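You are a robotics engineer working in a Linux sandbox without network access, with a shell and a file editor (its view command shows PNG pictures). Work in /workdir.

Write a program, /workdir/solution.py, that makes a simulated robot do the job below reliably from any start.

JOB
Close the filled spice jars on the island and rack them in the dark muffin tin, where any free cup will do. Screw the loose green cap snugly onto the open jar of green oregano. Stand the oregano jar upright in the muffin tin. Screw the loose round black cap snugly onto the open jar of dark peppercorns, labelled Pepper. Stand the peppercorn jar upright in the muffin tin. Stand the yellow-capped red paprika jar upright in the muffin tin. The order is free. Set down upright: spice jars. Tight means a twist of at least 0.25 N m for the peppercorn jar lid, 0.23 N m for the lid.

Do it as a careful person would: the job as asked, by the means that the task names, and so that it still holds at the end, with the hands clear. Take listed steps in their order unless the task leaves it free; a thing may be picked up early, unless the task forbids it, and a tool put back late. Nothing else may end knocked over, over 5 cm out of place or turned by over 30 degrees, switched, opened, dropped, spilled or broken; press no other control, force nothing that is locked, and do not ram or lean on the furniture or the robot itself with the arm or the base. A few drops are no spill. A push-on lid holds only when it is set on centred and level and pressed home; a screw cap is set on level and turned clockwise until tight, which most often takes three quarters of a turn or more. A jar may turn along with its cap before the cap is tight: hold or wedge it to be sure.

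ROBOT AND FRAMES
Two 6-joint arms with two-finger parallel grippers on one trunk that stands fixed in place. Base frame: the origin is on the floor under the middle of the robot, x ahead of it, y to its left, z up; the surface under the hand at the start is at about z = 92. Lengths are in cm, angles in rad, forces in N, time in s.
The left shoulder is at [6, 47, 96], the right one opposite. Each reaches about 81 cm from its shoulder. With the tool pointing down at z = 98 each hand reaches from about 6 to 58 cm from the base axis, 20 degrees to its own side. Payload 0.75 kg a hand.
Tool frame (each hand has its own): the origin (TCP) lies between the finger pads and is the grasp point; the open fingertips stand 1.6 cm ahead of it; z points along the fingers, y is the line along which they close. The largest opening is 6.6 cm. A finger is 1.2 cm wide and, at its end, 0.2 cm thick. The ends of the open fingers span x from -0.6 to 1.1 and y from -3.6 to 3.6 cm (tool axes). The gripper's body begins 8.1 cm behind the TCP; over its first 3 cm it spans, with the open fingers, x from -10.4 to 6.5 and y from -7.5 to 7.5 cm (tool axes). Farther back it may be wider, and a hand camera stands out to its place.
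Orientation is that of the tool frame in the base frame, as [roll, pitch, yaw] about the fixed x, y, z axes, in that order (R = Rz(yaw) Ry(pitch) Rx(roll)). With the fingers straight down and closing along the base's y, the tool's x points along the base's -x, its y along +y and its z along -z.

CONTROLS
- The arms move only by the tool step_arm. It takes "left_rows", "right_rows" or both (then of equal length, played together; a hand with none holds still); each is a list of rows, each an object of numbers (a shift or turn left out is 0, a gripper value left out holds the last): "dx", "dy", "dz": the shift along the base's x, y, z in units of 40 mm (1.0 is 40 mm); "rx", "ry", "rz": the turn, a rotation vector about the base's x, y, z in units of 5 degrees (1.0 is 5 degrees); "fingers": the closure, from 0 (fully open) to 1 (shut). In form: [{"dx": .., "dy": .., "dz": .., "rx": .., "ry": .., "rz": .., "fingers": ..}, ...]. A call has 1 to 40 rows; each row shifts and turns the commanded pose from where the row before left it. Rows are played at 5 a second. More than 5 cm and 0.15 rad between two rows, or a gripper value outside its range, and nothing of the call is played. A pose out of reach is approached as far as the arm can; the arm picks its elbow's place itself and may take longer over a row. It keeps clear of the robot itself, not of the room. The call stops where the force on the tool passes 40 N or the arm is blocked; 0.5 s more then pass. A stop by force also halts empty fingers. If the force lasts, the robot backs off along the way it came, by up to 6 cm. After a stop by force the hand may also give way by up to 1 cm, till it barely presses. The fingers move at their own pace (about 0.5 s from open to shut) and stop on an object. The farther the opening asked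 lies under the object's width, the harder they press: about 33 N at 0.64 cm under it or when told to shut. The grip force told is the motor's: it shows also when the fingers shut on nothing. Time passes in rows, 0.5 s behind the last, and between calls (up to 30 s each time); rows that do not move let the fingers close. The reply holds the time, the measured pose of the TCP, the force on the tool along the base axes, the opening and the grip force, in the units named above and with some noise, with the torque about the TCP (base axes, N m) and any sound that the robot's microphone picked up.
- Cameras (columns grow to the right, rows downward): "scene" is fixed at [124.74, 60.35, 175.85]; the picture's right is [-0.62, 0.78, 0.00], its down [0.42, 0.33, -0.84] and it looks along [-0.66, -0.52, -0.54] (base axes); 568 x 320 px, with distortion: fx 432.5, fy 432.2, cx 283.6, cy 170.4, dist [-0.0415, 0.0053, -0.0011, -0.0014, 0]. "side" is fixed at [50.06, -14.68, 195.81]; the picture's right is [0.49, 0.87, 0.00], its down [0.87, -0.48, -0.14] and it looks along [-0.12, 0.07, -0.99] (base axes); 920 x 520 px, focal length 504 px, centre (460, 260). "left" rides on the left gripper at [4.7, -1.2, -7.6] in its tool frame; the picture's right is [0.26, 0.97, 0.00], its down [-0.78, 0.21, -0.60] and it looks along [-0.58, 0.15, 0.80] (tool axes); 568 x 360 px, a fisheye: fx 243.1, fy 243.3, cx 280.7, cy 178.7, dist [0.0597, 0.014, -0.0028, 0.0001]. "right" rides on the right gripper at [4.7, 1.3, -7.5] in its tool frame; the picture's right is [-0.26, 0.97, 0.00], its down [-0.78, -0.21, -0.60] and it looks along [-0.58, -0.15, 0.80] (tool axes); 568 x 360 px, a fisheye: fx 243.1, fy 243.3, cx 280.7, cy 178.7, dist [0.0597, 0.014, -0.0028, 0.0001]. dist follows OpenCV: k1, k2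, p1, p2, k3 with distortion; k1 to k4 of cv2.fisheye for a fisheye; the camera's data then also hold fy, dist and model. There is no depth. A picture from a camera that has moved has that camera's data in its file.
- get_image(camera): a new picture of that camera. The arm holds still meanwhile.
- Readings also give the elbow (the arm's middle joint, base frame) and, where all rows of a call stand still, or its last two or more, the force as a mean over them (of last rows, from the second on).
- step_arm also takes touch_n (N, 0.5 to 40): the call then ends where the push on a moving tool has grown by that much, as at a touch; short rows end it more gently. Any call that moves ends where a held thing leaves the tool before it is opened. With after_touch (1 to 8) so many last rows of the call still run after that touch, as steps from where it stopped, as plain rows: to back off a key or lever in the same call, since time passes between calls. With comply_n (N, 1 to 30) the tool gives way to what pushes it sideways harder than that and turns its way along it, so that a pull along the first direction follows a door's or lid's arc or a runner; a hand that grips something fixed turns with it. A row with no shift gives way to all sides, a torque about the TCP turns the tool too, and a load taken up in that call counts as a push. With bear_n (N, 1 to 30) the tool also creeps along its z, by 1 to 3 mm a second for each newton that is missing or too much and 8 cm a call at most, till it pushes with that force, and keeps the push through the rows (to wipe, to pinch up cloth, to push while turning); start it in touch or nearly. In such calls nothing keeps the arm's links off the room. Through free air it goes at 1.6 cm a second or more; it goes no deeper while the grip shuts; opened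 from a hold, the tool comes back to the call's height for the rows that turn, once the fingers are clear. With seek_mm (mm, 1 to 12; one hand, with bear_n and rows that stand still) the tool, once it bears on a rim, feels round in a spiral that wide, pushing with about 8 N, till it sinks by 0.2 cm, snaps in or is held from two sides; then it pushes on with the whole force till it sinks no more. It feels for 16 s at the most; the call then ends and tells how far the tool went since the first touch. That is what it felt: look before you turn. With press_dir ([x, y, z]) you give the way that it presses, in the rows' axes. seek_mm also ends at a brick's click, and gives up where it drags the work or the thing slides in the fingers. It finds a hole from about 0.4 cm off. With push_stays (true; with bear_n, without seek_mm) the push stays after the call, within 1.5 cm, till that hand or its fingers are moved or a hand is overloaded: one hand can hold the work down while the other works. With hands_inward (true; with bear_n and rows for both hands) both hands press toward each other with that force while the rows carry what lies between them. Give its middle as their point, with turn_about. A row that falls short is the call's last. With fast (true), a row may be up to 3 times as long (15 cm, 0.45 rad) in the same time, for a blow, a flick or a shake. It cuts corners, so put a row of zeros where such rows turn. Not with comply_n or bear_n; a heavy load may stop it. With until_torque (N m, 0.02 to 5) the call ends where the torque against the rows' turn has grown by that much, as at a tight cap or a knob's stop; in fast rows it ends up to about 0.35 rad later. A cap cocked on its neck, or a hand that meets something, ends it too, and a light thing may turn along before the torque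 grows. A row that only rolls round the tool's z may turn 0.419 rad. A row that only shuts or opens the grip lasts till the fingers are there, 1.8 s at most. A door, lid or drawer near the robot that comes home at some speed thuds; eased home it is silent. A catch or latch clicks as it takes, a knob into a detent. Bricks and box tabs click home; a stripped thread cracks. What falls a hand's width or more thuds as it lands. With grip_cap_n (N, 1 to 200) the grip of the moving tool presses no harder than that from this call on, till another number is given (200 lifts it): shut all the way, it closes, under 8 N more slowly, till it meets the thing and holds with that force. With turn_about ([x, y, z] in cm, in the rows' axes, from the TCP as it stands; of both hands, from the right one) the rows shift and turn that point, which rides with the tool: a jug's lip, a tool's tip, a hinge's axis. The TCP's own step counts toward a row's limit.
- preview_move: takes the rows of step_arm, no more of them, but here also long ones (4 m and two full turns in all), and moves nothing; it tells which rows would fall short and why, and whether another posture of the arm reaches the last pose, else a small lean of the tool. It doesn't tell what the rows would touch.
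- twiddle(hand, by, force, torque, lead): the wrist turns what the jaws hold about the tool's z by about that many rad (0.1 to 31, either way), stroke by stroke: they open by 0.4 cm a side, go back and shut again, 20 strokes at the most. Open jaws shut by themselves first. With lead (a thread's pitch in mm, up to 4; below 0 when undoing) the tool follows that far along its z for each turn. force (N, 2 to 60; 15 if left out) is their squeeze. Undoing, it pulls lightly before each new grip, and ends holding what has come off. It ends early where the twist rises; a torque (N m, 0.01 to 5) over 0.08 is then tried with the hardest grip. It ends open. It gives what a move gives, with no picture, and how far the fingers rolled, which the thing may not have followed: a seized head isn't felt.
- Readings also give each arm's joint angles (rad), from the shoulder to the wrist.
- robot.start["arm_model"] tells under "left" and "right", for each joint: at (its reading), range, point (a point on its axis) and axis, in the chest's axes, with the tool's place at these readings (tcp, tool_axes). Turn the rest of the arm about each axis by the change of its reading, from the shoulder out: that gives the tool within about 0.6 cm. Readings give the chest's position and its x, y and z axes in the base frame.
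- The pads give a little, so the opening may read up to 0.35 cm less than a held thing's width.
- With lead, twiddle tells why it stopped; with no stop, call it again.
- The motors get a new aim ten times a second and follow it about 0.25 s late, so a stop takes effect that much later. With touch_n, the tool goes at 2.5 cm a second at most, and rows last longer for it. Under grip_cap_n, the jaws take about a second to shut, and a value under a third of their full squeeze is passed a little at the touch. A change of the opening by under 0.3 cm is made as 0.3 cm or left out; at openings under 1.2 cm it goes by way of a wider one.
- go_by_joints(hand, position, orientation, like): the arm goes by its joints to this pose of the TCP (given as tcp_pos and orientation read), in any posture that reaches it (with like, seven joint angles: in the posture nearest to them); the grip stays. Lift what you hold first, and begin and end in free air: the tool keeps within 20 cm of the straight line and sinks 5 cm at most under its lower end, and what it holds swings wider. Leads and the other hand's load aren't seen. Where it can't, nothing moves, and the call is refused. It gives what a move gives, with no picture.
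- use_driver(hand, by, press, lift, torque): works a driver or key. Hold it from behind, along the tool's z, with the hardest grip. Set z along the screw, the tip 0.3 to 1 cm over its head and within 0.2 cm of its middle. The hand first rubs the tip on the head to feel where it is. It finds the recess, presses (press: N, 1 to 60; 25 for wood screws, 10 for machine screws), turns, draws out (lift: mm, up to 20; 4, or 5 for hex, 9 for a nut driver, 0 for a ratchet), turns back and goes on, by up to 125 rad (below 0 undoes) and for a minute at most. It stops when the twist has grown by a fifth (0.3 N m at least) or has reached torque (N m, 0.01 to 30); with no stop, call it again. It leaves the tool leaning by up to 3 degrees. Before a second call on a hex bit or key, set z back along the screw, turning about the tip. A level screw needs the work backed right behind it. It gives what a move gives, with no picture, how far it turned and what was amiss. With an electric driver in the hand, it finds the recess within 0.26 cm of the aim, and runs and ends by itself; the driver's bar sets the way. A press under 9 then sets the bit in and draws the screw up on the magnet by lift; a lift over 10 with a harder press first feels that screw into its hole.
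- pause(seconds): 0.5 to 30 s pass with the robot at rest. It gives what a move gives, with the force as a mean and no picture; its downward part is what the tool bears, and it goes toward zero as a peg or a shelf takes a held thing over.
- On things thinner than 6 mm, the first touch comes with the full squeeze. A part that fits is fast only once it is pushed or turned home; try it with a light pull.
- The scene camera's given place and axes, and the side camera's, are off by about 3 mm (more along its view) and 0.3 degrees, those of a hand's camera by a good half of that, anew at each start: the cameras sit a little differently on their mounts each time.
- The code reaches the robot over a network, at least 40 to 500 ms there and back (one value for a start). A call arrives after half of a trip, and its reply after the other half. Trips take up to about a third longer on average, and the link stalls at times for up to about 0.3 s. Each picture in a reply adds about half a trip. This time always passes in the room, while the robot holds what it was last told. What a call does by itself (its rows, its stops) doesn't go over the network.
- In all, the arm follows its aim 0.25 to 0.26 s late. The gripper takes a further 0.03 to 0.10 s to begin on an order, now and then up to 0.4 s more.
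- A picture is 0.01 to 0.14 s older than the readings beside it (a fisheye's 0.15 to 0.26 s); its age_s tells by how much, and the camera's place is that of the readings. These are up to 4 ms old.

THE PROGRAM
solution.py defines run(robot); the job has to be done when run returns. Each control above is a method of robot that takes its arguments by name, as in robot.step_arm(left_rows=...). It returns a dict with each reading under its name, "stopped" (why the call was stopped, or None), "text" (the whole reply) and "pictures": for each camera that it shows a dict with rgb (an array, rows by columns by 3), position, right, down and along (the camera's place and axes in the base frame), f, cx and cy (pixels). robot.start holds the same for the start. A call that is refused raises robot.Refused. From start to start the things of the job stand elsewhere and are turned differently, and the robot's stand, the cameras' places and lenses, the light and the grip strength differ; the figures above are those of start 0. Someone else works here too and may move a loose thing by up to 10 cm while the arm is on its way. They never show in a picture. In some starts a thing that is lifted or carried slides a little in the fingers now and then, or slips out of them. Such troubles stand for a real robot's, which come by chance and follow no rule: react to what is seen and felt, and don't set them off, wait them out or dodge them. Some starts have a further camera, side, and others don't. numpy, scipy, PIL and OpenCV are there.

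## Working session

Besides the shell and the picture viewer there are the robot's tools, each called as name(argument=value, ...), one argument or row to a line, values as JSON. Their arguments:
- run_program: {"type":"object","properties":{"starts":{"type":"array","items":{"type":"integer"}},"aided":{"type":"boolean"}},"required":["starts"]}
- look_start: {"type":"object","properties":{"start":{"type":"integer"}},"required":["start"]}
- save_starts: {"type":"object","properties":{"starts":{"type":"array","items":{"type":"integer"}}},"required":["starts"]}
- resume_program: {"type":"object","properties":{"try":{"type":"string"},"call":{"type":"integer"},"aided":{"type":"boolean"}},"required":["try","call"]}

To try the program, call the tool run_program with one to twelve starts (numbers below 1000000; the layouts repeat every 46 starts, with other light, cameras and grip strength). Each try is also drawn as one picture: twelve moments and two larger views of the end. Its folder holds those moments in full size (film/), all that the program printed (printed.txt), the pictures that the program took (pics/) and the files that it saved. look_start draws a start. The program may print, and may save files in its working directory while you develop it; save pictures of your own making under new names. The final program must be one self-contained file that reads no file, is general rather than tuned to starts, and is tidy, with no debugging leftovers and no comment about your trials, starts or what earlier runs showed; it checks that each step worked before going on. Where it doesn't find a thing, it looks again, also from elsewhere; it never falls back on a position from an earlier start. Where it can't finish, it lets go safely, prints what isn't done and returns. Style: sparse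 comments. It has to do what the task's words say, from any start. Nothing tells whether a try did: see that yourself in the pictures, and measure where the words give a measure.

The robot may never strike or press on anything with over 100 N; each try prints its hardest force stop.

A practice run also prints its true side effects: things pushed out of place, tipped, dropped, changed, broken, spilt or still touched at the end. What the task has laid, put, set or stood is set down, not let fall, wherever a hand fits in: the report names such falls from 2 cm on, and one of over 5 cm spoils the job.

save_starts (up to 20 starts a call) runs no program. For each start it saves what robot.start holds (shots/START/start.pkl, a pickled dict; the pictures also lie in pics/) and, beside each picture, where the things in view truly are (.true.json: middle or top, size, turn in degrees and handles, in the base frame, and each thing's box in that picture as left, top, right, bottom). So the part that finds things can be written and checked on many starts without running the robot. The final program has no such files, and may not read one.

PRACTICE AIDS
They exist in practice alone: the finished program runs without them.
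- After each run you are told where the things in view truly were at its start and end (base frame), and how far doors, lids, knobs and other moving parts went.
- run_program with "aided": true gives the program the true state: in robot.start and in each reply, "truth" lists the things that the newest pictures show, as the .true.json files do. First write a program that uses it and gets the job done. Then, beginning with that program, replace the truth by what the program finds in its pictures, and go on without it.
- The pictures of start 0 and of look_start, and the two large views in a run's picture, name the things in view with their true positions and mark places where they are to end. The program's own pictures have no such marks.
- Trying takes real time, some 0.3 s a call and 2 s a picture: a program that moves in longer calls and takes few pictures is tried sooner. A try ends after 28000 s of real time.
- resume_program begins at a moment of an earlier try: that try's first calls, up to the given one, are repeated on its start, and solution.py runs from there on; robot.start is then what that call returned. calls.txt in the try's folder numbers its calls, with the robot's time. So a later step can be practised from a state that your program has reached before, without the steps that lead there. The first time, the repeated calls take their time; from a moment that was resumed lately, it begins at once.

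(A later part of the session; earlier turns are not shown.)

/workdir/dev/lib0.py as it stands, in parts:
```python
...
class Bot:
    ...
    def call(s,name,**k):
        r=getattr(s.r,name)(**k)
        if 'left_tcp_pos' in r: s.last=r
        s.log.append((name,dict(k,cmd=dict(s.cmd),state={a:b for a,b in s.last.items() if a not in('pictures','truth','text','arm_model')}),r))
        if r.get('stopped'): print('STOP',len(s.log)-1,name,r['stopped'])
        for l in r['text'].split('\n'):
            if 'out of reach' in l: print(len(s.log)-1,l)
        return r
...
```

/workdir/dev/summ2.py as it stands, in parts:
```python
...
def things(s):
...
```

```bash
cd /workdir; cat > dev/mlog.py <<'E'
import pickle, sys, cv2, numpy as np
# mlog.py run cam out cols scale [indices]
L=pickle.load(open(f'runs/{sys.argv[1]}/log.pkl','rb')); cam=sys.argv[2]; cols=int(sys.argv[4]); sc=float(sys.argv[5])
idx=[int(x) for x in sys.argv[6:]]
ims=[]
for i,(n,k,r) in enumerate(L):
    if idx and i not in idx: continue
    for c,p in r['pictures'].items():
        if c in cam.split(','):
            im=cv2.resize(p['rgb'][:,:,::-1].copy(),(int(568*sc),int(360*sc)),interpolation=cv2.INTER_AREA if sc<1 else cv2.INTER_CUBIC)
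            cv2.putText(im,str(i),(5,20),0,0.6,(0,255,255),2); ims.append(im)
while len(ims)%cols: ims.append(np.zeros_like(ims[0]))
cv2.imwrite(sys.argv[3],np.vstack([np.hstack(ims[i:i+cols]) for i in range(0,len(ims),cols)]))
E
python3 dev/mlog.py 005_start0 left dev/m1.png 3 1 3 5 9 19 23 27 29 33 37; ls runs/005_start0/pics | grep -e side -e scene; head -19 runs/005_start0/printed.txt
```

```text
000_scene.json
000_scene.png
000_side.json
000_side.png
038_scene.json
038_scene.png
039_side.json
039_side.png
085_scene.json
085_scene.png
086_side.json
086_side.png
left 33 20 112 90 0 [ 0.24 -0.19 -0.61] [0.3 1.6 0.1] [13.4, -13.8, 10.0] [0.35, 0.17, 0.07] [0.777, 0.126, 0.0, 1.232, 0.016, 1.81, -0.003]
left 33 20 112 90 -45 [ 0.29 -0.1  -0.54] [ 0.2  1.  -0.1] [8.9, -7.7, 3.7] [-0.02, 0.16, -0.05] [0.777, 0.117, 0.0, 1.241, 0.01, 1.798, 0.777]
left 33 20 112 90 -90 [ 0.21 -0.1  -0.56] [ 0.8  0.3 -0.2] [8.7, -6.9, 3.2] [-0.08, 0.07, -0.07] [0.785, 0.115, 0.0, 1.244, -0.005, 1.796, 1.566]
left 40 20 110 90 -45 [-0.19  0.14  0.13] [-0.4  0.1  0.4] [-15.8, 10.8, -11.4] [-0.04, -0.2, 0.02] [0.668, 0.276, 0.0, 1.063, 0.005, 1.799, 0.791]
left 44 25 110 90 -45 [-0.2   0.13  0.19] [-0.4 -0.3 -0.2] [-17.9, 8.8, -12.6] [-0.22, -0.31, 0.01] [0.522, 0.293, 0.0, 1.037, 0.005, 1.803, 0.778]
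left 33 20 112 90 -45 [ 0.32 -0.31 -0.52] [ 0.2  0.6 -0. ] [12.1, -11.1, 7.5] [-0.36, -0.17, -0.07] [0.784, 0.12, 0.0, 1.236, 0.005, 1.796, 0.784]
left 25 25 112 90 -45 [ 0.22 -0.15 -0.18] [0.  0.5 0.4] [9.5, -10.0, 8.7] [0.19, 0.08, 0.03] [0.852, -0.199, 0.0, 1.595, 0.007, 1.752, 0.785]
left 25 25 112 90 20 [-0.04  0.09  0.09] [0.1 1.7 0.1] [-5.0, 4.4, -9.3] [-0.22, -0.22, 0.03] [0.843, -0.199, 0.0, 1.587, 0.021, 1.775, -0.361]
left 42 12 115 70 -30 [-0.18  0.14 -0.14] [-0.3  0.4 -0.7] [-16.3, 14.9, -15.6] [0.02, -0.16, 0.01] [0.766, 0.33, 0.0, 0.859, 0.014, 1.607, 0.511]
left 50 8 115 60 -10 [-0.42  0.1  -0.36] [-0.4  1.  -0.4] [-12.2, 9.9, -7.0] [0.17, 0.22, 0.05] [0.723, 0.679, 0.0, 0.312, 0.019, 1.635, 0.175]
left 50 8 110 60 0 [ 0.09 -0.3  -2.08] [ 0.8  2.3 -0.4] [21.6, -21.3, 12.0] [0.29, 0.21, 0.04] [0.721, 0.545, 0.0, 0.791, 0.021, 1.323, -0.007]
left 45 8 112 45 0 [ 0.34 -0.06 -1.59] [ 1.   2.1 -0.4] [15.2, -13.9, 7.7] [0.34, 0.22, 0.03] [0.773, 0.204, 0.0, 1.339, 0.03, 0.853, -0.026]
left 35 8 112 45 0 [ 0.18 -0.19 -1.14] [ 0.6  1.5 -0.5] [10.4, -13.1, 6.2] [0.33, 0.21, 0.01] [0.92, -0.028, 0.0, 1.625, 0.037, 0.784, -0.031]
left 35 0 112 25 0 [0.02 0.19 0.4 ] [-0.2  0.2 -0.8] [3.3, -0.5, 7.1] [0.27, 0.27, -0.04] [1.009, 0.047, 0.0, 1.686, 0.075, 0.274, -0.079]
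left 42 -5 112 25 0 [-0.25  0.26 -0.48] [ 0.4  0.6 -1.1] [-11.1, 13.6, -4.1] [0.31, 0.27, -0.05] [0.958, 0.316, 0.0, 1.337, 0.07, 0.368, -0.073]
left 35 0 112 25 0 [ 0.15 -0.3  -1.32] [ 1.3  1.3 -0.7] [11.1, -14.3, 3.0] [0.25, 0.24, -0.02] [1.011, 0.079, 0.0, 1.686, 0.075, 0.276, -0.075]
left 35 25 112 60 -45 [-0.07 -0.03 -0.8 ] [ 0.4  0.9 -0.4] [0.4, -0.6, -6.7] [-0.18, -0.28, -0.05] [0.646, -0.302, 0.0, 1.798, 0.009, 1.14, 0.775]
left 33 20 112 90 -45 [-0.14  0.35  0.06] [-0.4 -0.2  0.1] [-10.9, 11.7, -11.2] [-0.18, -0.32, 0.02] [0.78, 0.084, 0.0, 1.264, 0.003, 1.789, 0.782]
right 33 20 112 90 0 [-0.09 -0.39  0.2 ] [0.8 0.8 0.1] [-11.3, -11.6, -11.8] [0.28, -0.18, 0.03] [0.77, 0.091, 0.0, 1.25, 0.019, 1.801, -0.014]
```

View /workdir/dev/m1.png

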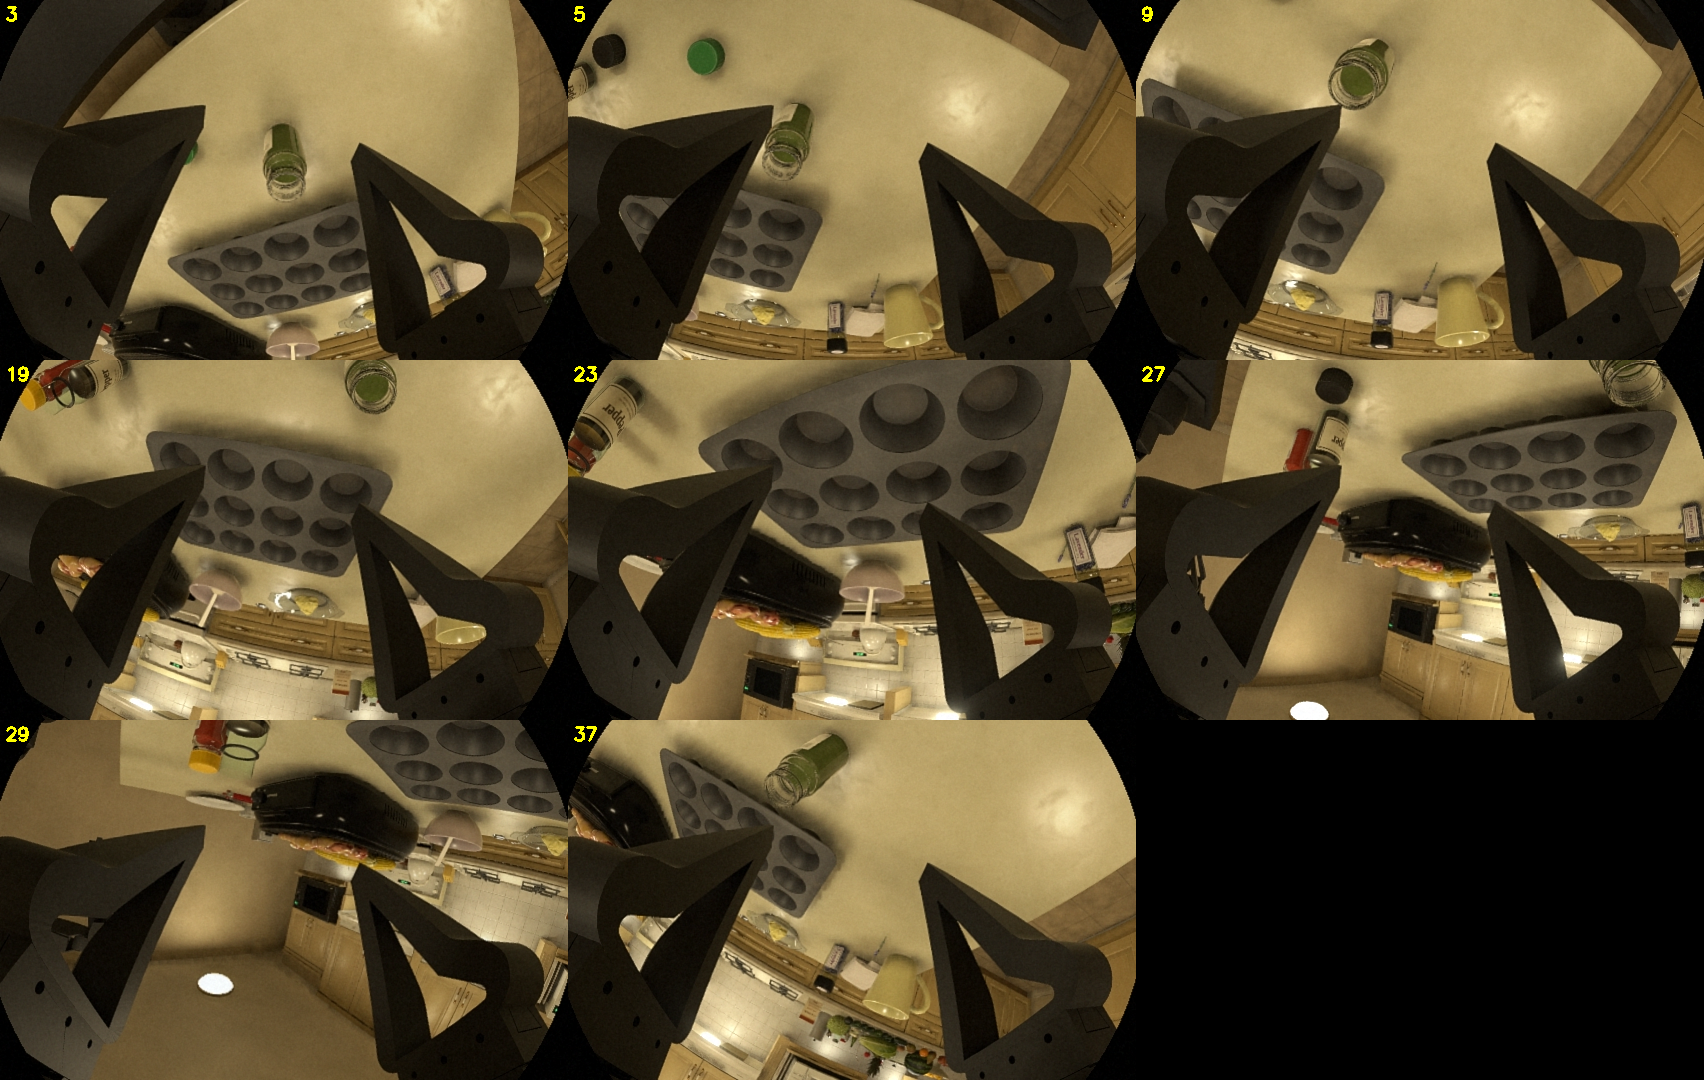

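```bash
cd /workdir; python3 -c "
import cv2,numpy as np
a=cv2.imread('runs/005_start0/pics/038_scene.png')[60:260,200:500]; b=cv2.imread('runs/005_start0/pics/039_side.png')[60:300,360:660]
a=cv2.resize(a,None,fx=3,fy=3,interpolation=cv2.INTER_CUBIC); b=cv2.resize(b,None,fx=2.5,fy=2.5,interpolation=cv2.INTER_CUBIC)
o=np.hstack([a,b]); o=(255*(o/255.)**0.6).astype(np.uint8); cv2.imwrite('dev/m2.png',o)"
```

```text
(no output)
```

View /workdir/dev/m2.png

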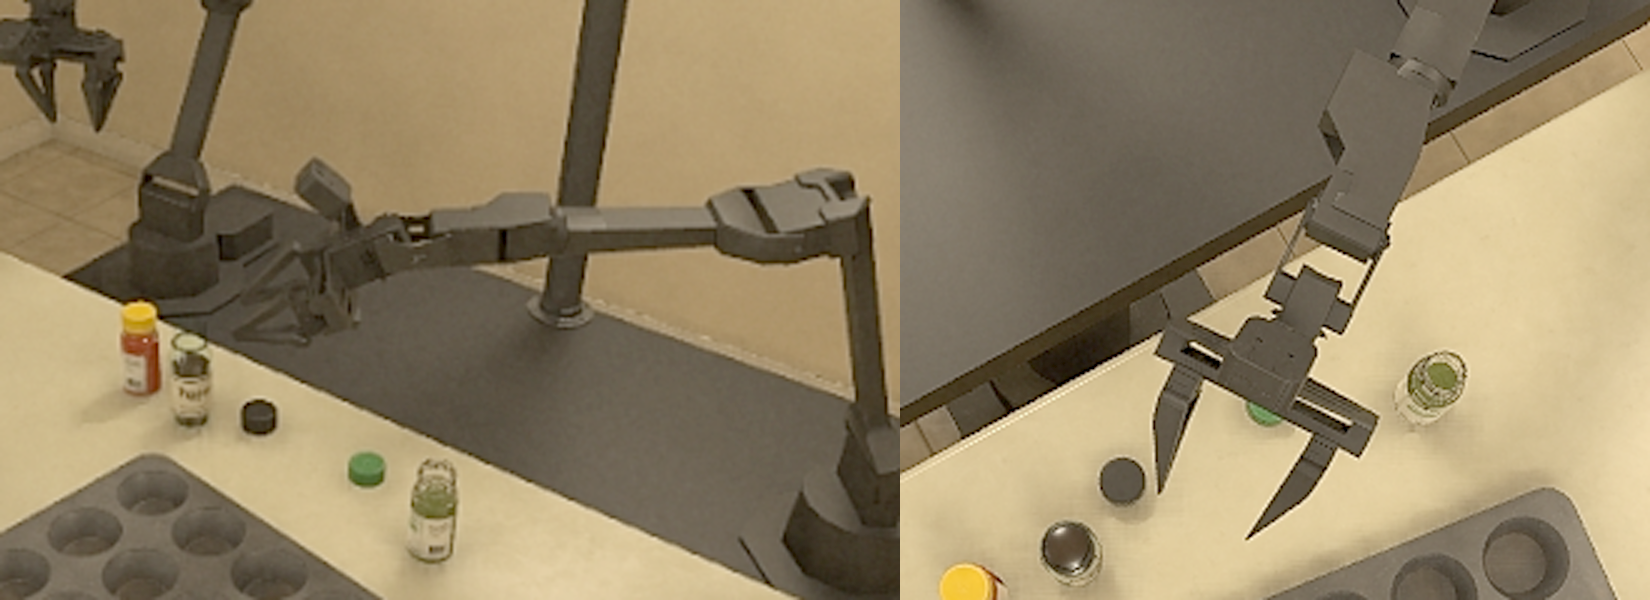

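```bash
cd /workdir; cat > dev/cam.py <<'E'
import numpy as np, cv2
from scipy.spatial.transform import Rotation as Rot
def rv(v): return Rot.from_rotvec(v).as_matrix()
def lg(R): return Rot.from_matrix(R).as_rotvec()
class Cam:
    def __init__(s,p):
        s.rgb=p['rgb']; s.pos=np.array(p['position'],float)
        R=np.column_stack([p['right'],p['down'],p['along']]).astype(float)
        u,_,v=np.linalg.svd(R); s.R=u@v
        s.f=np.array([p['f'],p.get('fy',p['f'])]); s.c=np.array([p['cx'],p['cy']])
        s.model=p.get('model'); s.k=np.array(p.get('dist',[0]*5),float)
        s.h,s.w=s.rgb.shape[:2]
    def proj(s,P,R=None,pos=None):
        q=(np.asarray(P,float)-(s.pos if pos is None else pos))@(s.R if R is None else R)
        x,y,z=q[...,0],q[...,1],q[...,2]; k=s.k
        if s.model=='fisheye':
            r=np.hypot(x,y)+1e-12; t=np.arctan2(r,z); t2=t*t
            m=t*(1+t2*(k[0]+t2*(k[1]+t2*(k[2]+t2*k[3]))))/r
            u,v=x*m,y*m
        else:
            z=np.maximum(z,1e-3); x=np.clip(x/z,-2,2);y=np.clip(y/z,-2,2); r2=x*x+y*y
            m=1+r2*(k[0]+r2*(k[1]+r2*k[4]))
            u=x*m+2*k[2]*x*y+k[3]*(r2+2*x*x); v=y*m+k[2]*(r2+2*y*y)+2*k[3]*x*y
        return np.stack([u,v],-1)*s.f+s.c
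    def rays(s,uv):
        d=(np.asarray(uv,float)-s.c)/s.f; k=s.k
        if s.model=='fisheye':
            r=np.linalg.norm(d,axis=-1)+1e-12; t=r.copy()
            for _ in range(8):
                t2=t*t; t=r/(1+t2*(k[0]+t2*(k[1]+t2*(k[2]+t2*k[3]))))
            q=np.concatenate([d*(np.sin(t)/r)[...,None],np.cos(t)[...,None]],-1)
        else:
            x,y=d[...,0],d[...,1]
            for _ in range(8):
                r2=x*x+y*y; m=1+r2*(k[0]+r2*(k[1]+r2*k[4]))
                x,y=(d[...,0]-2*k[2]*x*y-k[3]*(r2+2*x*x))/m,(d[...,1]-k[2]*(r2+2*y*y)-2*k[3]*x*y)/m
            q=np.stack([x,y,np.ones_like(x)],-1); q/=np.linalg.norm(q,axis=-1,keepdims=True)
        return q@s.R.T
    def warp(s,P,img=None):
        uv=s.proj(P).astype(np.float32)
        return cv2.remap(s.rgb if img is None else img,uv[...,0],uv[...,1],cv2.INTER_CUBIC)
E
cat > dev/tin1.py <<'E'
import sys; sys.path.insert(0,'dev')
from cam import *; from summ2 import things; import pickle
ims=[]
for s in (0,7,9,11,14,17,22,34,44):
    d=pickle.load(open(f'shots/{s}/start.pkl','rb')); t=things(s)['tin']
    c=Cam(d['pictures']['side']); a=np.radians(t['yaw'])
    u,v=np.meshgrid(np.arange(-20,20,.05),np.arange(-15,15,.05))
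    P=np.stack([t['centre'][0]+u*np.cos(a)-v*np.sin(a),t['centre'][1]+u*np.sin(a)+v*np.cos(a),0*u+95.3],-1)
    ims.append(c.warp(P).astype(float))
m=np.mean(ims,0); o=np.hstack([ims[0],m])[:,:,::-1]
o=(255*(o/255)**0.6).astype(np.uint8)
for x in range(0,1600,100): cv2.line(o,(x,0),(x,8),(0,0,255),1)
cv2.imwrite('dev/m1.png',o)
E
python3 dev/tin1.py
python3 -c "
import cv2,numpy as np,pickle
L=pickle.load(open('runs/005_start0/log.pkl','rb'))
def crop(i,x,y,w=130,h=130,k=4):
    p=list(L[i][2]['pictures'].values())[0]['rgb'][:,:,::-1]; return cv2.resize(p[y:y+h,x:x+w],None,fx=k,fy=k,interpolation=cv2.INTER_CUBIC)
cv2.imwrite('dev/m2.png',np.hstack([crop(3,220,100),crop(9,160,10),crop(37,180,0)]))
"; python3 dev/mlog.py 005_start0 right dev/m3.png 3 0.9 43 45 47 49 51 53 55 57 59 61 63 65 67 69
```

```text
Traceback (most recent call last):
  File "/workdir/dev/mlog.py", line 13, in <module>
    cv2.imwrite(sys.argv[3],np.vstack([np.hstack(ims[i:i+cols]) for i in range(0,len(ims),cols)]))
                            ~~~~~~~~~^^^^^^^^^^^^^^^^^^^^^^^^^^^^^^^^^^^^^^^^^^^^^^^^^^^^^^^^^^^^
ValueError: need at least one array to concatenate
```

View /workdir/dev/m1.png

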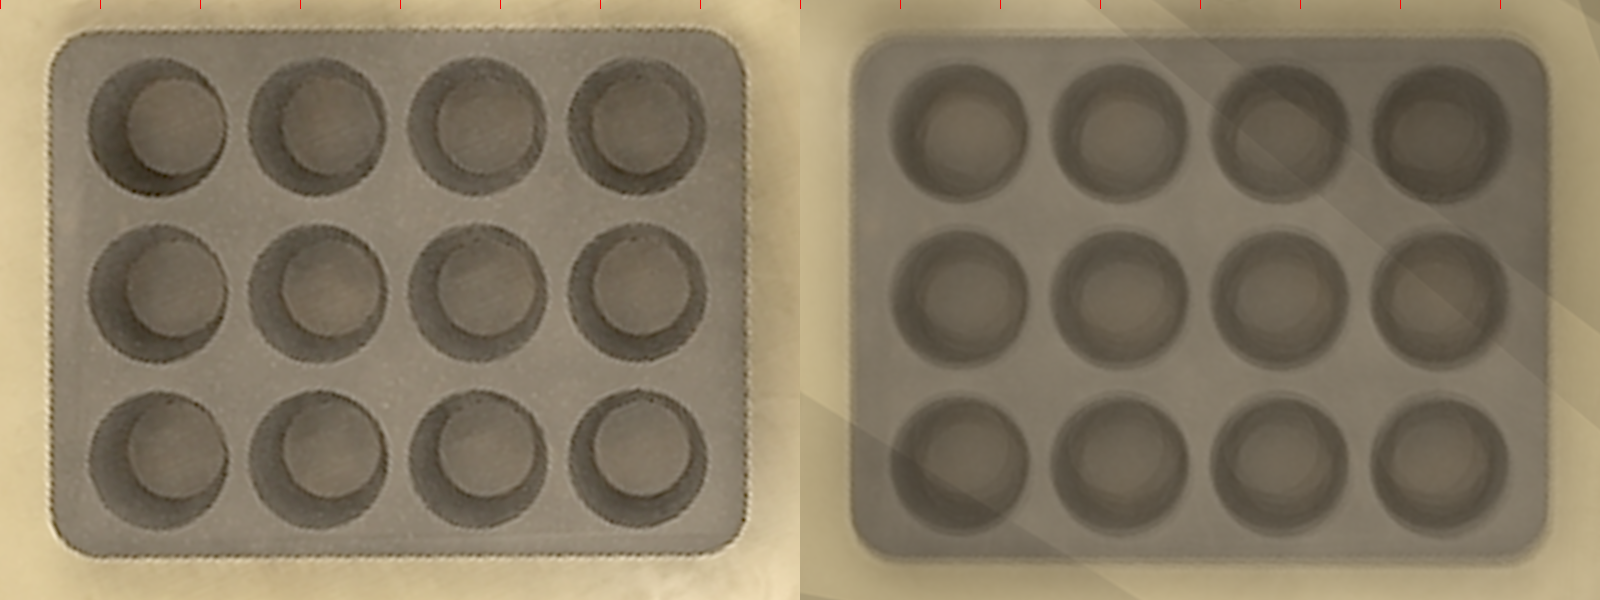

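View /workdir/dev/m2.png

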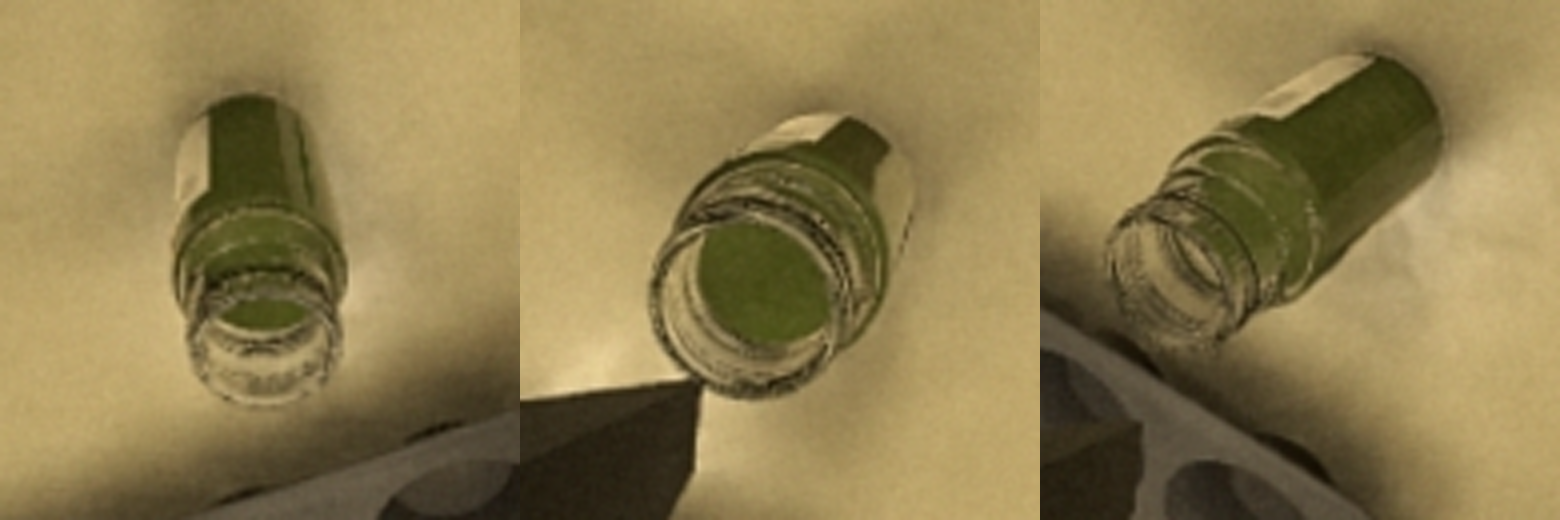

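```bash
cd /workdir; cat > dev/tinfit.py <<'E'
import sys; sys.path.insert(0,'dev')
from cam import *; import pickle
from scipy.optimize import least_squares
from scipy import ndimage as ndi
def tin_model(g=(8.0,8.3,3.47,17.5,13.25),n=24):
    px,py,r,hx,hy=g
    a=np.arange(n)*2*np.pi/n; d=np.stack([np.cos(a),np.sin(a),0*a],1)
    P=[];N=[]
    for i in (-1.5,-.5,.5,1.5):
        for j in (-1,0,1):
            P.append(d*r+[i*px,j*py,0]); N.append(d)
    for s in (-1,1):
        t=np.linspace(-14,14,24); P.append(np.stack([t,0*t+s*hy,0*t],1)); N.append(np.tile([0,s,0],(24,1)))
        t=np.linspace(-10,10,18); P.append(np.stack([0*t+s*hx,t,0*t],1)); N.append(np.tile([s,0,0],(18,1)))
    return np.vstack(P),np.vstack(N).astype(float)
def place(P,N,x,y,a,z=95.3):
    R=rv([0,0,a]); return P@R.T+[x,y,z],N@R.T
def samp(im,uv): return ndi.map_coordinates(im,[uv[...,1],uv[...,0]],order=1,mode='nearest')
def normals(c,P,N,R,pos):
    uv=c.proj(P,R,pos); T=np.cross([0,0,1.],N)
    t=c.proj(P+.02*T,R,pos)-uv; n=np.stack([t[:,1],-t[:,0]],1); n/=np.linalg.norm(n,axis=1,keepdims=True)
    o=c.proj(P+.02*N,R,pos)-uv; n*=np.sign((o*n).sum(1))[:,None]
    return uv,n
def ok(c,uv,mask):
    i=np.round(uv).astype(int); v=(i[...,0]>2)&(i[...,0]<c.w-3)&(i[...,1]>2)&(i[...,1]<c.h-3)
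    return v&~mask[np.clip(i[...,1],0,c.h-1),np.clip(i[...,0],0,c.w-1)]
def fit(c,P,N,mask):
    g=np.log(c.rgb.astype(float).mean(2)+8)
    best=None
    gs=ndi.gaussian_filter(g,1.6); gx=np.tanh(ndi.sobel(gs,1)/8/.02); gy=np.tanh(ndi.sobel(gs,0)/8/.02)
    uv,n=normals(c,P,N,c.R,c.pos)
    s=np.radians(np.arange(-8,8.1,.7)); cand=[]
    for w2 in np.radians(np.arange(-6,6.1,1.5)):
        W=np.array([(a,b,w2) for a in s for b in s]); Rs=c.R@Rot.from_rotvec(W).as_matrix()
        U=c.proj(P[None]@np.eye(3),Rs,c.pos); v=ok(c,U,mask)
        sc=((samp(gx,U)*n[:,0]+samp(gy,U)*n[:,1])*v).sum(1); k=sc.argmax(); cand.append((sc[k],Rs[k]))
    R=max(cand,key=lambda t:t[0])[1]; pos=c.pos.copy(); gs=ndi.gaussian_filter(g,.7)
    for rng in (6,5,4,3,2,2,2):
        uv,n=normals(c,P,N,R,pos); v=ok(c,uv,mask)
        t=np.arange(-rng-1,rng+1.01,.25); pr=samp(gs,uv[:,None]+t[:,None]*n[:,None]); d=(pr[:,4:]-pr[:,:-4]); t=t[2:-2]
        k=(d*np.exp(-.5*(t/(rng*1.2))**2)).argmax(1); m=d[np.arange(len(k)),k]; v&=(m>.025)&(k>0)&(k<len(t)-1)
        if v.sum()<40: return None
        q=uv+t[k][:,None]*n
        f=lambda x:np.r_[((c.proj(P[v],rv(x[:3])@R,pos+x[3:])-q[v])*n[v]).sum(1),(pos+x[3:]-c.pos)*.1]
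        r=least_squares(f,np.zeros(6),loss='cauchy',f_scale=.4); R=rv(r.x[:3])@R; pos=pos+r.x[3:]
    return R,pos,v,q,n,np.median(abs(r.fun))
if __name__=='__main__':
    L=pickle.load(open(f'runs/{sys.argv[1]}/log.pkl','rb'))
    t=[t for t in L[0][2]['truth'] if t['name']=='muffin tin'][0]
    P0,N0=tin_model(); P,N=place(P0,N0,*t['centre'][:2],np.radians(t['yaw']))
    out=[]
    for h in ('left','right'):
        I=[i for i,l in enumerate(L) if h in l[2]['pictures'] and i>0]
        mask=ndi.binary_dilation(np.percentile([L[i][2]['pictures'][h]['rgb'].mean(2) for i in I],85,axis=0)<62,iterations=4)
        for i in I:
            c=Cam(L[i][2]['pictures'][h]); r=fit(c,P,N,mask)
            if r is None: continue
            R,pos,v,q,n,e=r; st=L[i][1]['state']
            Rt=Rot.from_euler('xyz',st[h+'_orientation']).as_matrix(); pt=np.array(st[h+'_tcp_pos'])
            D=R@c.R.T; tcp=pos+D@(pt-c.pos)
            out.append(dict(h=h,i=i,c=c,R=R,pos=pos,v=v,q=q,n=n,st=st,e=e))
            print(h[0],i,v.sum(),'%.2f'%e,'rot(tool)',np.round(np.degrees(lg(D))@Rt,1),'rot(base)',np.round(np.degrees(lg(D)),1),'dtcp',np.round(tcp-pt,2),np.round(np.array(st[h+'_joint angles'])[[0,1,3,4,5,6]],1))
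    pickle.dump(out,open(f'runs/{sys.argv[1]}/fits.pkl','wb'))
E
python3 dev/tinfit.py 005_start0
```

```text
l 3 321 0.25 rot(tool) [-1.9  0.4  0.4] rot(base) [ 1.6 -1.1 -0.5] dtcp [ 0.3  -0.21 -0.02] [ 0.8  0.1  1.2  0.   1.8 -0. ]
l 5 173 0.22 rot(tool) [-2.1 -0.9  0.3] rot(base) [ 2.1 -0.9 -0.3] dtcp [ 0.15 -0.26  0.2 ] [0.8 0.1 1.2 0.  1.8 0.8]
l 7 70 0.50 rot(tool) [ 4.7 -9.8 -1.3] rot(base) [  3.6 -10.3   1.1] dtcp [ 1.37 -0.82 -1.83] [ 0.8  0.1  1.2 -0.   1.8  1.6]
l 9 149 0.25 rot(tool) [-1.9 -0.8  0.3] rot(base) [ 2.  -0.6 -0.3] dtcp [ 0.21 -0.13  0.2 ] [0.7 0.3 1.1 0.  1.8 0.8]
l 11 93 0.25 rot(tool) [-2.  -0.9  0.3] rot(base) [ 2.2 -0.4 -0.3] dtcp [ 0.14 -0.18  0.18] [0.5 0.3 1.  0.  1.8 0.8]
l 13 174 0.25 rot(tool) [-2.1 -0.9  0.3] rot(base) [ 2.1 -0.9 -0.3] dtcp [ 0.13 -0.23  0.19] [0.8 0.1 1.2 0.  1.8 0.8]
l 15 182 0.25 rot(tool) [-2.  -1.1  0.4] rot(base) [ 1.9 -1.3 -0.4] dtcp [ 0.2  -0.26  0.05] [ 0.9 -0.2  1.6  0.   1.8  0.8]
l 17 194 0.24 rot(tool) [-1.7  0.9  0.6] rot(base) [ 1.5 -1.3 -0.6] dtcp [ 0.34 -0.21 -0.1 ] [ 0.8 -0.2  1.6  0.   1.8 -0.4]
l 19 289 0.25 rot(tool) [-2.1 -0.4  0.7] rot(base) [ 2. -1. -0.] dtcp [ 0.26 -0.25  0.06] [0.8 0.3 0.9 0.  1.6 0.5]
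l 21 341 0.25 rot(tool) [-2.   0.2  0.7] rot(base) [ 1.9 -1.   0.3] dtcp [ 0.15 -0.28 -0.04] [0.7 0.7 0.3 0.  1.6 0.2]
l 23 313 0.25 rot(tool) [-1.9  0.5  1.3] rot(base) [ 2.  -1.2 -0.3] dtcp [ 0.21 -0.32 -0.04] [ 0.7  0.5  0.8  0.   1.3 -0. ]
l 25 356 0.25 rot(tool) [-1.5  0.4  2. ] rot(base) [ 2.1 -1.5 -0.4] dtcp [ 0.14 -0.43 -0.04] [ 0.8  0.2  1.3  0.   0.9 -0. ]
l 27 335 0.25 rot(tool) [-1.4  0.5  2.1] rot(base) [ 1.9 -1.7 -0.6] dtcp [ 0.16 -0.45 -0.03] [ 0.9 -0.   1.6  0.   0.8 -0. ]
l 29 231 0.25 rot(tool) [-0.5  0.4  2.6] rot(base) [ 1.6 -1.9 -0.7] dtcp [-0.09 -0.59 -0.05] [ 1.   0.   1.7  0.1  0.3 -0.1]
l 31 153 0.25 rot(tool) [-0.7  0.5  2.5] rot(base) [ 1.8 -1.8 -0.5] dtcp [-0.17 -0.64 -0.06] [ 1.   0.3  1.3  0.1  0.4 -0.1]
l 35 240 0.25 rot(tool) [-0.4  0.4  2.5] rot(base) [ 1.6 -1.9 -0.8] dtcp [-0.1  -0.58 -0.07] [ 1.   0.1  1.7  0.1  0.3 -0.1]
l 37 230 0.24 rot(tool) [-1.7 -0.9  1.6] rot(base) [ 2.2 -1.  -0.5] dtcp [ 0.15 -0.14  0.07] [ 0.6 -0.3  1.8  0.   1.1  0.8]
l 39 171 0.24 rot(tool) [-2.1 -0.9  0.3] rot(base) [ 2.1 -0.9 -0.3] dtcp [ 0.11 -0.23  0.31] [0.8 0.1 1.3 0.  1.8 0.8]
r 42 334 0.25 rot(tool) [-1.6 -0.9  0. ] rot(base) [ 1.8  0.5 -0. ] dtcp [-0.07 -0.01  0.19] [ 0.8  0.1  1.2  0.   1.8 -0. ]
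r 44 86 0.19 rot(tool) [-1.4  0.9 -0. ] rot(base) [1.4 0.9 0. ] dtcp [0.1  0.06 0.26] [0.8 0.1 1.2 0.  1.8 0.8]
r 46 70 0.97 rot(tool) [-4.  -7.5  3.9] rot(base) [-2.4 -8.2 -3.9] dtcp [ 1.95  1.12 -1.42] [ 0.8  0.1  1.2 -0.   1.8  1.6]
r 48 57 0.52 rot(tool) [-3.8 -9.5 -1.7] rot(base) [ 2.8 -9.9  1.6] dtcp [-0.94  0.07  1.4 ] [0.7 0.3 1.1 0.  1.8 0.8]
r 50 99 0.25 rot(tool) [-1.8  1.1 -0.1] rot(base) [2.  0.6 0.1] dtcp [0.35 0.07 0.03] [0.5 0.3 1.  0.  1.8 0.8]
r 52 81 0.24 rot(tool) [-1.6  0.8 -0. ] rot(base) [1.6 0.8 0. ] dtcp [-0.01 -0.04  0.18] [0.8 0.1 1.2 0.  1.8 0.8]
r 54 86 0.22 rot(tool) [-1.6  0.5  0.3] rot(base) [ 1.6  0.6 -0.3] dtcp [ 0.23  0.23 -0.35] [ 0.8 -0.2  1.6  0.   1.8  0.8]
r 56 226 0.25 rot(tool) [-1.5 -1.4 -0.1] rot(base) [1.8 0.9 0. ] dtcp [ 0.02 -0.03  0.14] [ 0.8 -0.2  1.6  0.   1.8 -0.4]
r 58 271 0.25 rot(tool) [-1.7  0.3  0.3] rot(base) [1.5 0.8 0.2] dtcp [-0.06 -0.11  0.35] [0.8 0.3 0.9 0.  1.6 0.5]
r 60 335 0.25 rot(tool) [-1.8 -0.3  0.3] rot(base) [1.7 0.6 0.6] dtcp [-0.1  -0.22  0.37] [0.7 0.7 0.3 0.  1.6 0.2]
r 62 288 0.25 rot(tool) [-1.7 -0.6  1. ] rot(base) [ 1.9  0.9 -0.1] dtcp [-0.05 -0.25  0.41] [ 0.7  0.5  0.8  0.   1.3 -0. ]
r 64 349 0.25 rot(tool) [-1.2 -0.7  1.7] rot(base) [ 1.9  0.9 -0.5] dtcp [-0.04 -0.42  0.31] [ 0.8  0.2  1.3  0.   0.8 -0. ]
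r 66 312 0.25 rot(tool) [-1.1 -0.7  1.8] rot(base) [ 1.7  1.3 -0.5] dtcp [-0.08 -0.56  0.35] [ 0.9 -0.   1.6  0.   0.8 -0. ]
r 68 307 0.25 rot(tool) [-0.2 -0.7  2.2] rot(base) [ 1.6  1.4 -0.8] dtcp [ 0.12 -0.93  0.24] [ 1.   0.   1.7  0.1  0.3 -0.1]
r 70 230 0.25 rot(tool) [-0.2 -0.6  2.1] rot(base) [ 1.6  1.3 -0.7] dtcp [ 0.07 -0.8   0.21] [ 1.   0.3  1.3  0.1  0.4 -0.1]
r 74 309 0.25 rot(tool) [-0.1 -0.6  2.2] rot(base) [ 1.6  1.4 -0.9] dtcp [ 0.09 -0.91  0.27] [ 1.   0.1  1.7  0.1  0.3 -0.1]
r 76 192 0.25 rot(tool) [-1.5  0.7  1.2] rot(base) [ 1.9  0.8 -0.3] dtcp [ 0.07 -0.12  0.17] [ 0.6 -0.3  1.8  0.   1.1  0.8]
r 78 88 0.24 rot(tool) [-1.3  0.8  0.1] rot(base) [ 1.3  0.8 -0. ] dtcp [0.03 0.11 0.21] [0.8 0.1 1.3 0.  1.8 0.8]
```

```bash
cd /workdir; cat > dev/errfit.py <<'E'
import sys; sys.path.insert(0,'dev')
from tinfit import *
J=[0,1,3,4,5,6]
def axes(m,q):
    R=np.eye(3); t=np.zeros(3); A=[];O=[]
    for j in J:
        a=np.array(m['axis'][j]); a/=np.linalg.norm(a); o=np.array(m['point'][j])+[0,0,96]
        A.append(R@a); O.append(R@o+t)
        Q=rv(a*(q[j]-m['at'][j])); t=t+R@(o-Q@o); R=R@Q
    return np.array(A),np.array(O),R@(np.array(m['tcp'])+[0,0,96])+t
run=sys.argv[1]
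L=pickle.load(open(f'runs/{run}/log.pkl','rb')); F=[f for f in pickle.load(open(f'runs/{run}/fits.pkl','rb')) if f['e']<.3 and f['v'].sum()>80]
am=L[0][2]['arm_model']; t=[t for t in L[0][2]['truth'] if t['name']=='muffin tin'][0]
for f in F:
    f['A'],f['O'],tcp=axes(am[f['h']],f['st'][f['h']+'_joint angles']); f['fk']=tcp-f['st'][f['h']+'_tcp_pos']
    f['Rt']=Rot.from_euler('xyz',f['st'][f['h']+'_orientation']).as_matrix()
    O=f['O']; com=[(O[1]+O[2])/2,(O[2]+O[4])/2,O[5]]; ms=[.8,.9,1.0]
    f['g']=np.array([sum(m*np.cross(c-O[j],[0,0,-1])@f['A'][j] for c,m in list(zip(com,ms))[k:]) for j,k in enumerate([0,0,1,2,2,2])])/40
print('fk-read',np.abs([f['fk'] for f in F]).max(0))
def corr(f,x):
    dq=np.radians(x[:6]+f['g']*np.r_[0,x[12:16],0]); R=np.eye(3); tt=np.zeros(3)
    for a,o,d in zip(f['A'],f['O'],dq):
        Q=rv(a*d); tt=tt+R@(o-Q@o); R=R@Q
    c=f['c']
    return R@rv(f['Rt']@np.radians(x[6:9]))@c.R, R@(c.pos+f['Rt']@x[9:12])+tt
sig=np.r_[[3]*6,[.2]*3,[.2]*3,[.5]*4]*1.
if len(sys.argv)>2: sig[6:9]=3; sig[9:12]=1
def res(X,split=False):
    P0,N0=tin_model((X[3],X[4],X[5],X[6],X[7])); P,N=place(P0,N0,t['centre'][0]+X[0],t['centre'][1]+X[1],np.radians(t['yaw']+X[2]),95.3)
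    out=[]
    for f in F:
        x=X[8:24] if f['h']=='left' else X[24:40]
        R,pos=corr(f,x); v=f['v']
        out.append(((f['c'].proj(P[v],R,pos)-f['q'][v])*f['n'][v]).sum(1))
    if split: return out
    return np.concatenate(out+[X[:3]/[.03,.03,.3]*3,X[8:24]/sig*3,X[24:40]/sig*3,(X[6:8]-[17.5,13.25])*30])
X=np.zeros(40); X[3:8]=8,8.3,3.47,17.5,13.25
X=least_squares(res,X,loss='soft_l1',f_scale=.5).x
np.set_printoptions(precision=2,suppress=True,linewidth=150)
print('tin',X[:8].round(3))
for h,x in(('L',X[8:24]),('R',X[24:40])): print(h,'dq',x[:6],'mount',x[6:9],x[9:12],'grav',x[12:])
print(np.array([np.median(abs(r)) for r in res(X,True)]))
E
python3 dev/errfit.py 005_start0;python3 dev/errfit.py 005_start0 free
```

```text
fk-read [0.05552084 0.05490868 0.06902029]
tin [-0.06  0.43 -0.12  8.02  8.32  3.5  17.47 13.3 ]
L dq [ 0.41 -0.02  0.21 -1.85  0.53 -0.57] mount [-0.17 -0.09  0.01] [-0.1  -0.01 -0.05] grav [ 0.02 -0.21  0.   -0.04]
R dq [-0.36  0.09  0.4   2.02 -0.75  0.17] mount [ 0.16 -0.15 -0.  ] [-0.04  0.01 -0.48] grav [-0.04 -0.11  0.    0.01]
[0.19 0.25 0.23 0.28 0.28 0.21 0.23 0.23 0.24 0.2  0.22 0.2  0.25 0.28 0.26 0.23 0.2  0.39 0.24 0.27 0.37 0.39 0.34 0.25 0.21 0.21 0.23 0.2  0.21
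 0.22 0.21 0.22 0.24]
fk-read [0.05552084 0.05490868 0.06902029]
tin [-0.07  0.43 -0.12  8.02  8.32  3.5  17.47 13.3 ]
L dq [ 0.41 -0.01  0.22 -1.84  0.54  0.1 ] mount [-0.18 -0.1   0.68] [-0.09  0.04 -0.05] grav [ 0.01 -0.22  0.   -0.05]
R dq [-0.36  0.09  0.42  2.03 -0.74  0.16] mount [ 0.17 -0.17  0.  ] [-0.03  0.02 -0.48] grav [-0.04 -0.12  0.   -0.  ]
[0.19 0.25 0.24 0.28 0.28 0.21 0.23 0.23 0.24 0.2  0.21 0.2  0.25 0.28 0.26 0.23 0.2  0.39 0.24 0.27 0.37 0.39 0.34 0.26 0.21 0.21 0.23 0.2  0.21
 0.23 0.21 0.22 0.23]
```

```bash
cd /workdir; cat > dev/lag.py <<'E'
import sys; sys.path.insert(0,'dev')
from cam import *; import pickle
J=[0,1,3,4,5,6]
def fk(m,q):
    R=np.eye(3); t=np.zeros(3); A=[];O=[]
    for j,qq in zip(J,q):
        a=np.array(m['axis'][j]); a/=np.linalg.norm(a); o=np.array(m['point'][j])+[0,0,96]
        A.append(R@a); O.append(R@o+t)
        Q=rv(a*(qq-m['at'][j])); t=t+R@(o-Q@o); R=R@Q
    A=np.array(A);O=np.array(O); p=R@(np.array(m['tcp'])+[0,0,96])+t
    return p,R@np.array(m['tool_axes']).T,np.vstack([np.cross(A,p-O).T,A.T])
def ik(m,q,p,R):
    for _ in range(20):
        a,B,Jc=fk(m,q); q=q+np.linalg.solve(Jc,np.r_[p-a,lg(R@B.T)])
    return q
if __name__=='__main__':
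  np.set_printoptions(precision=1,suppress=True,linewidth=170,sign=' ',floatmode='fixed')
  L=pickle.load(open(f'runs/{sys.argv[1]}/log.pkl','rb')); am=L[0][2]['arm_model']; h=sys.argv[2]
  qp=np.array(L[0][2][h+'_joint angles'])[J]
  for n,k,r in L[1:]:
    if n=='step_arm' and h+'_rows' in k:
        q=np.array(r[h+'_joint angles'])[J]; qc=ik(am[h],q,*k['cmd'][h]); p,R,Jc=fk(am[h],q)
        F=np.array(r.get(h+'_mean force',r[h+'_ft_force']))
        tau=Jc.T@np.r_[F/100,r[h+'_moment']]
        f=lambda v,s:' '.join(s%x for x in v)
        print('dq',f((q-qp)*1000,'%5.0f'),'| lag',f((qc-q)*1000,'%4.0f'),'| tau',f(tau,'%5.2f')); qp=q
E
python3 dev/lag.py 005_start0 left; python3 dev/lag.py 005_start0 right | tail -12
```

```text
dq  -270  -188   392    14  -192 -1048 | lag    8  -25   11  -16  -12    2 | tau -0.02 -0.75 -5.20 -0.07 -3.34  0.08
dq     0    -9     9    -6   -12   780 | lag    8  -16    2  -10   -0    8 | tau -0.25  0.24 -2.90 -0.00 -2.33 -0.05
dq     8    -2     3   -15    -2   789 | lag    0  -14   -1    6    1    4 | tau -0.19  0.35 -2.63 -0.02 -2.27 -0.07
dq  -117   161  -181    10     3  -775 | lag    3   12  -12   -5    5   -6 | tau  0.21  2.25  5.84 -0.01  3.68  0.02
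dq  -146    17   -26     0     4   -13 | lag    3   16  -18   -5   11    7 | tau  0.03  2.04  5.76  0.04  3.68  0.01
dq   262  -173   199     0    -7     6 | lag    1  -19    7   -5    2    1 | tau -0.19 -0.70 -5.06  0.03 -3.88 -0.07
dq    68  -319   359     2   -44     1 | lag    6  -11    5   -7    0   -0 | tau -0.21 -0.27 -4.20 -0.17 -2.36  0.03
dq    -9     0    -8    14    23 -1146 | lag   16  -11   13  -21  -22   11 | tau  0.14  1.58  3.37  0.04  0.81  0.02
dq   -77   529  -728    -7  -168   872 | lag    5   12  -24  -14    9   12 | tau  0.32  3.23  6.53 -0.02  4.82 -0.03
dq   -43   349  -547     5    28  -336 | lag    2   46  -95  -19   42   -1 | tau  0.22  1.77  3.16  0.07  3.90  0.06
dq    -2  -134   479     2  -312  -182 | lag    4  -32   -7  -21   -2    6 | tau  0.37 -2.33 -6.73  0.10 -5.74  0.01
dq    52  -341   548     9  -470   -19 | lag   12  -30    3  -30  -13   25 | tau -0.28 -0.50 -5.20 -0.11 -3.37 -0.03
dq   147  -232   286     7   -69    -5 | lag   11  -21   -1  -37   -2   30 | tau -0.37 -0.32 -4.85 -0.08 -2.82 -0.00
dq    89    75    61    38  -510   -48 | lag    9    7    4  -75  -11   78 | tau -0.62 -2.87 -3.09  0.04 -1.03  0.07
dq   -51   269  -349    -5    94     6 | lag    7    9  -21  -70   -0   72 | tau  0.09  1.06  4.88 -0.00  2.87  0.03
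dq    53  -237   349     5   -92    -2 | lag    7  -25    4  -75  -13   74 | tau -1.07  1.00 -3.80 -0.01 -1.84  0.06
dq  -365  -381   112   -66   864   850 | lag    3   -7  -16   -8    5    9 | tau  0.20  2.30  1.93  0.05 -0.04 -0.06
dq   134   386  -534    -6   649     7 | lag    5   17  -21   -3    9    3 | tau -0.33  1.49  4.90 -0.27  2.62  0.02
dq  -700  -571   448    14   129  -806 | lag   25  -16   28  -17  -13   23 | tau  0.13  0.02 -3.57  0.16 -2.31  0.08
dq    -9    -4     2    12    13 -1140 | lag   18   -9   11  -17  -20   13 | tau -0.16  0.45 -1.43  0.01 -1.07  0.00
dq   -78   526  -726    -1  -165   869 | lag    8   17  -29  -16    9   17 | tau  0.49  3.38  6.81  0.15  4.91 -0.01
dq   -44   361  -569     1    37  -331 | lag    6 -440  879  -17 -445   -1 | tau  0.19  1.60  2.79  0.03  3.42  0.02
dq     0  -148   501     4  -319  -187 | lag    6  -24  -12  -21   -4   11 | tau  0.11 -2.48 -7.17  0.03 -6.10  0.01
dq    52  -339   550    10  -477   -18 | lag   14  -24   -4  -31   -8   29 | tau -0.17 -0.54 -5.53 -0.08 -3.59 -0.04
dq   145  -236   289     6   -64    -5 | lag   15  -12  -11  -37   -2   34 | tau -0.48 -0.39 -5.09 -0.01 -2.96  0.05
dq    89    70    65    57  -506   -63 | lag   13   22  -10  -95  -15   98 | tau -0.16 -3.05 -3.08 -0.07 -0.98 -0.08
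dq   -47   278  -361   -24    94    23 | lag    7   14  -23  -70   -5   75 | tau  0.07  0.97  4.93  0.03  2.48  0.06
dq    53  -234   350     0   -98     3 | lag    7  -22    1  -71  -11   72 | tau -0.82  1.00 -3.96 -0.01 -1.97  0.03
dq  -367  -377   105   -60   874   845 | lag    5   -9  -11   -9   -3   11 | tau  0.35  3.00  2.85  0.24  0.24  0.03
dq   134   380  -534    -5   648     5 | lag    7   21  -16   -4    1    6 | tau -0.20  1.45  5.13 -0.08  2.84 -0.03
dq  -698  -567   454    11   122  -804 | lag   25  -16   26  -16  -13   25 | tau  0.42  0.04 -3.79  0.54 -2.46  0.00
```

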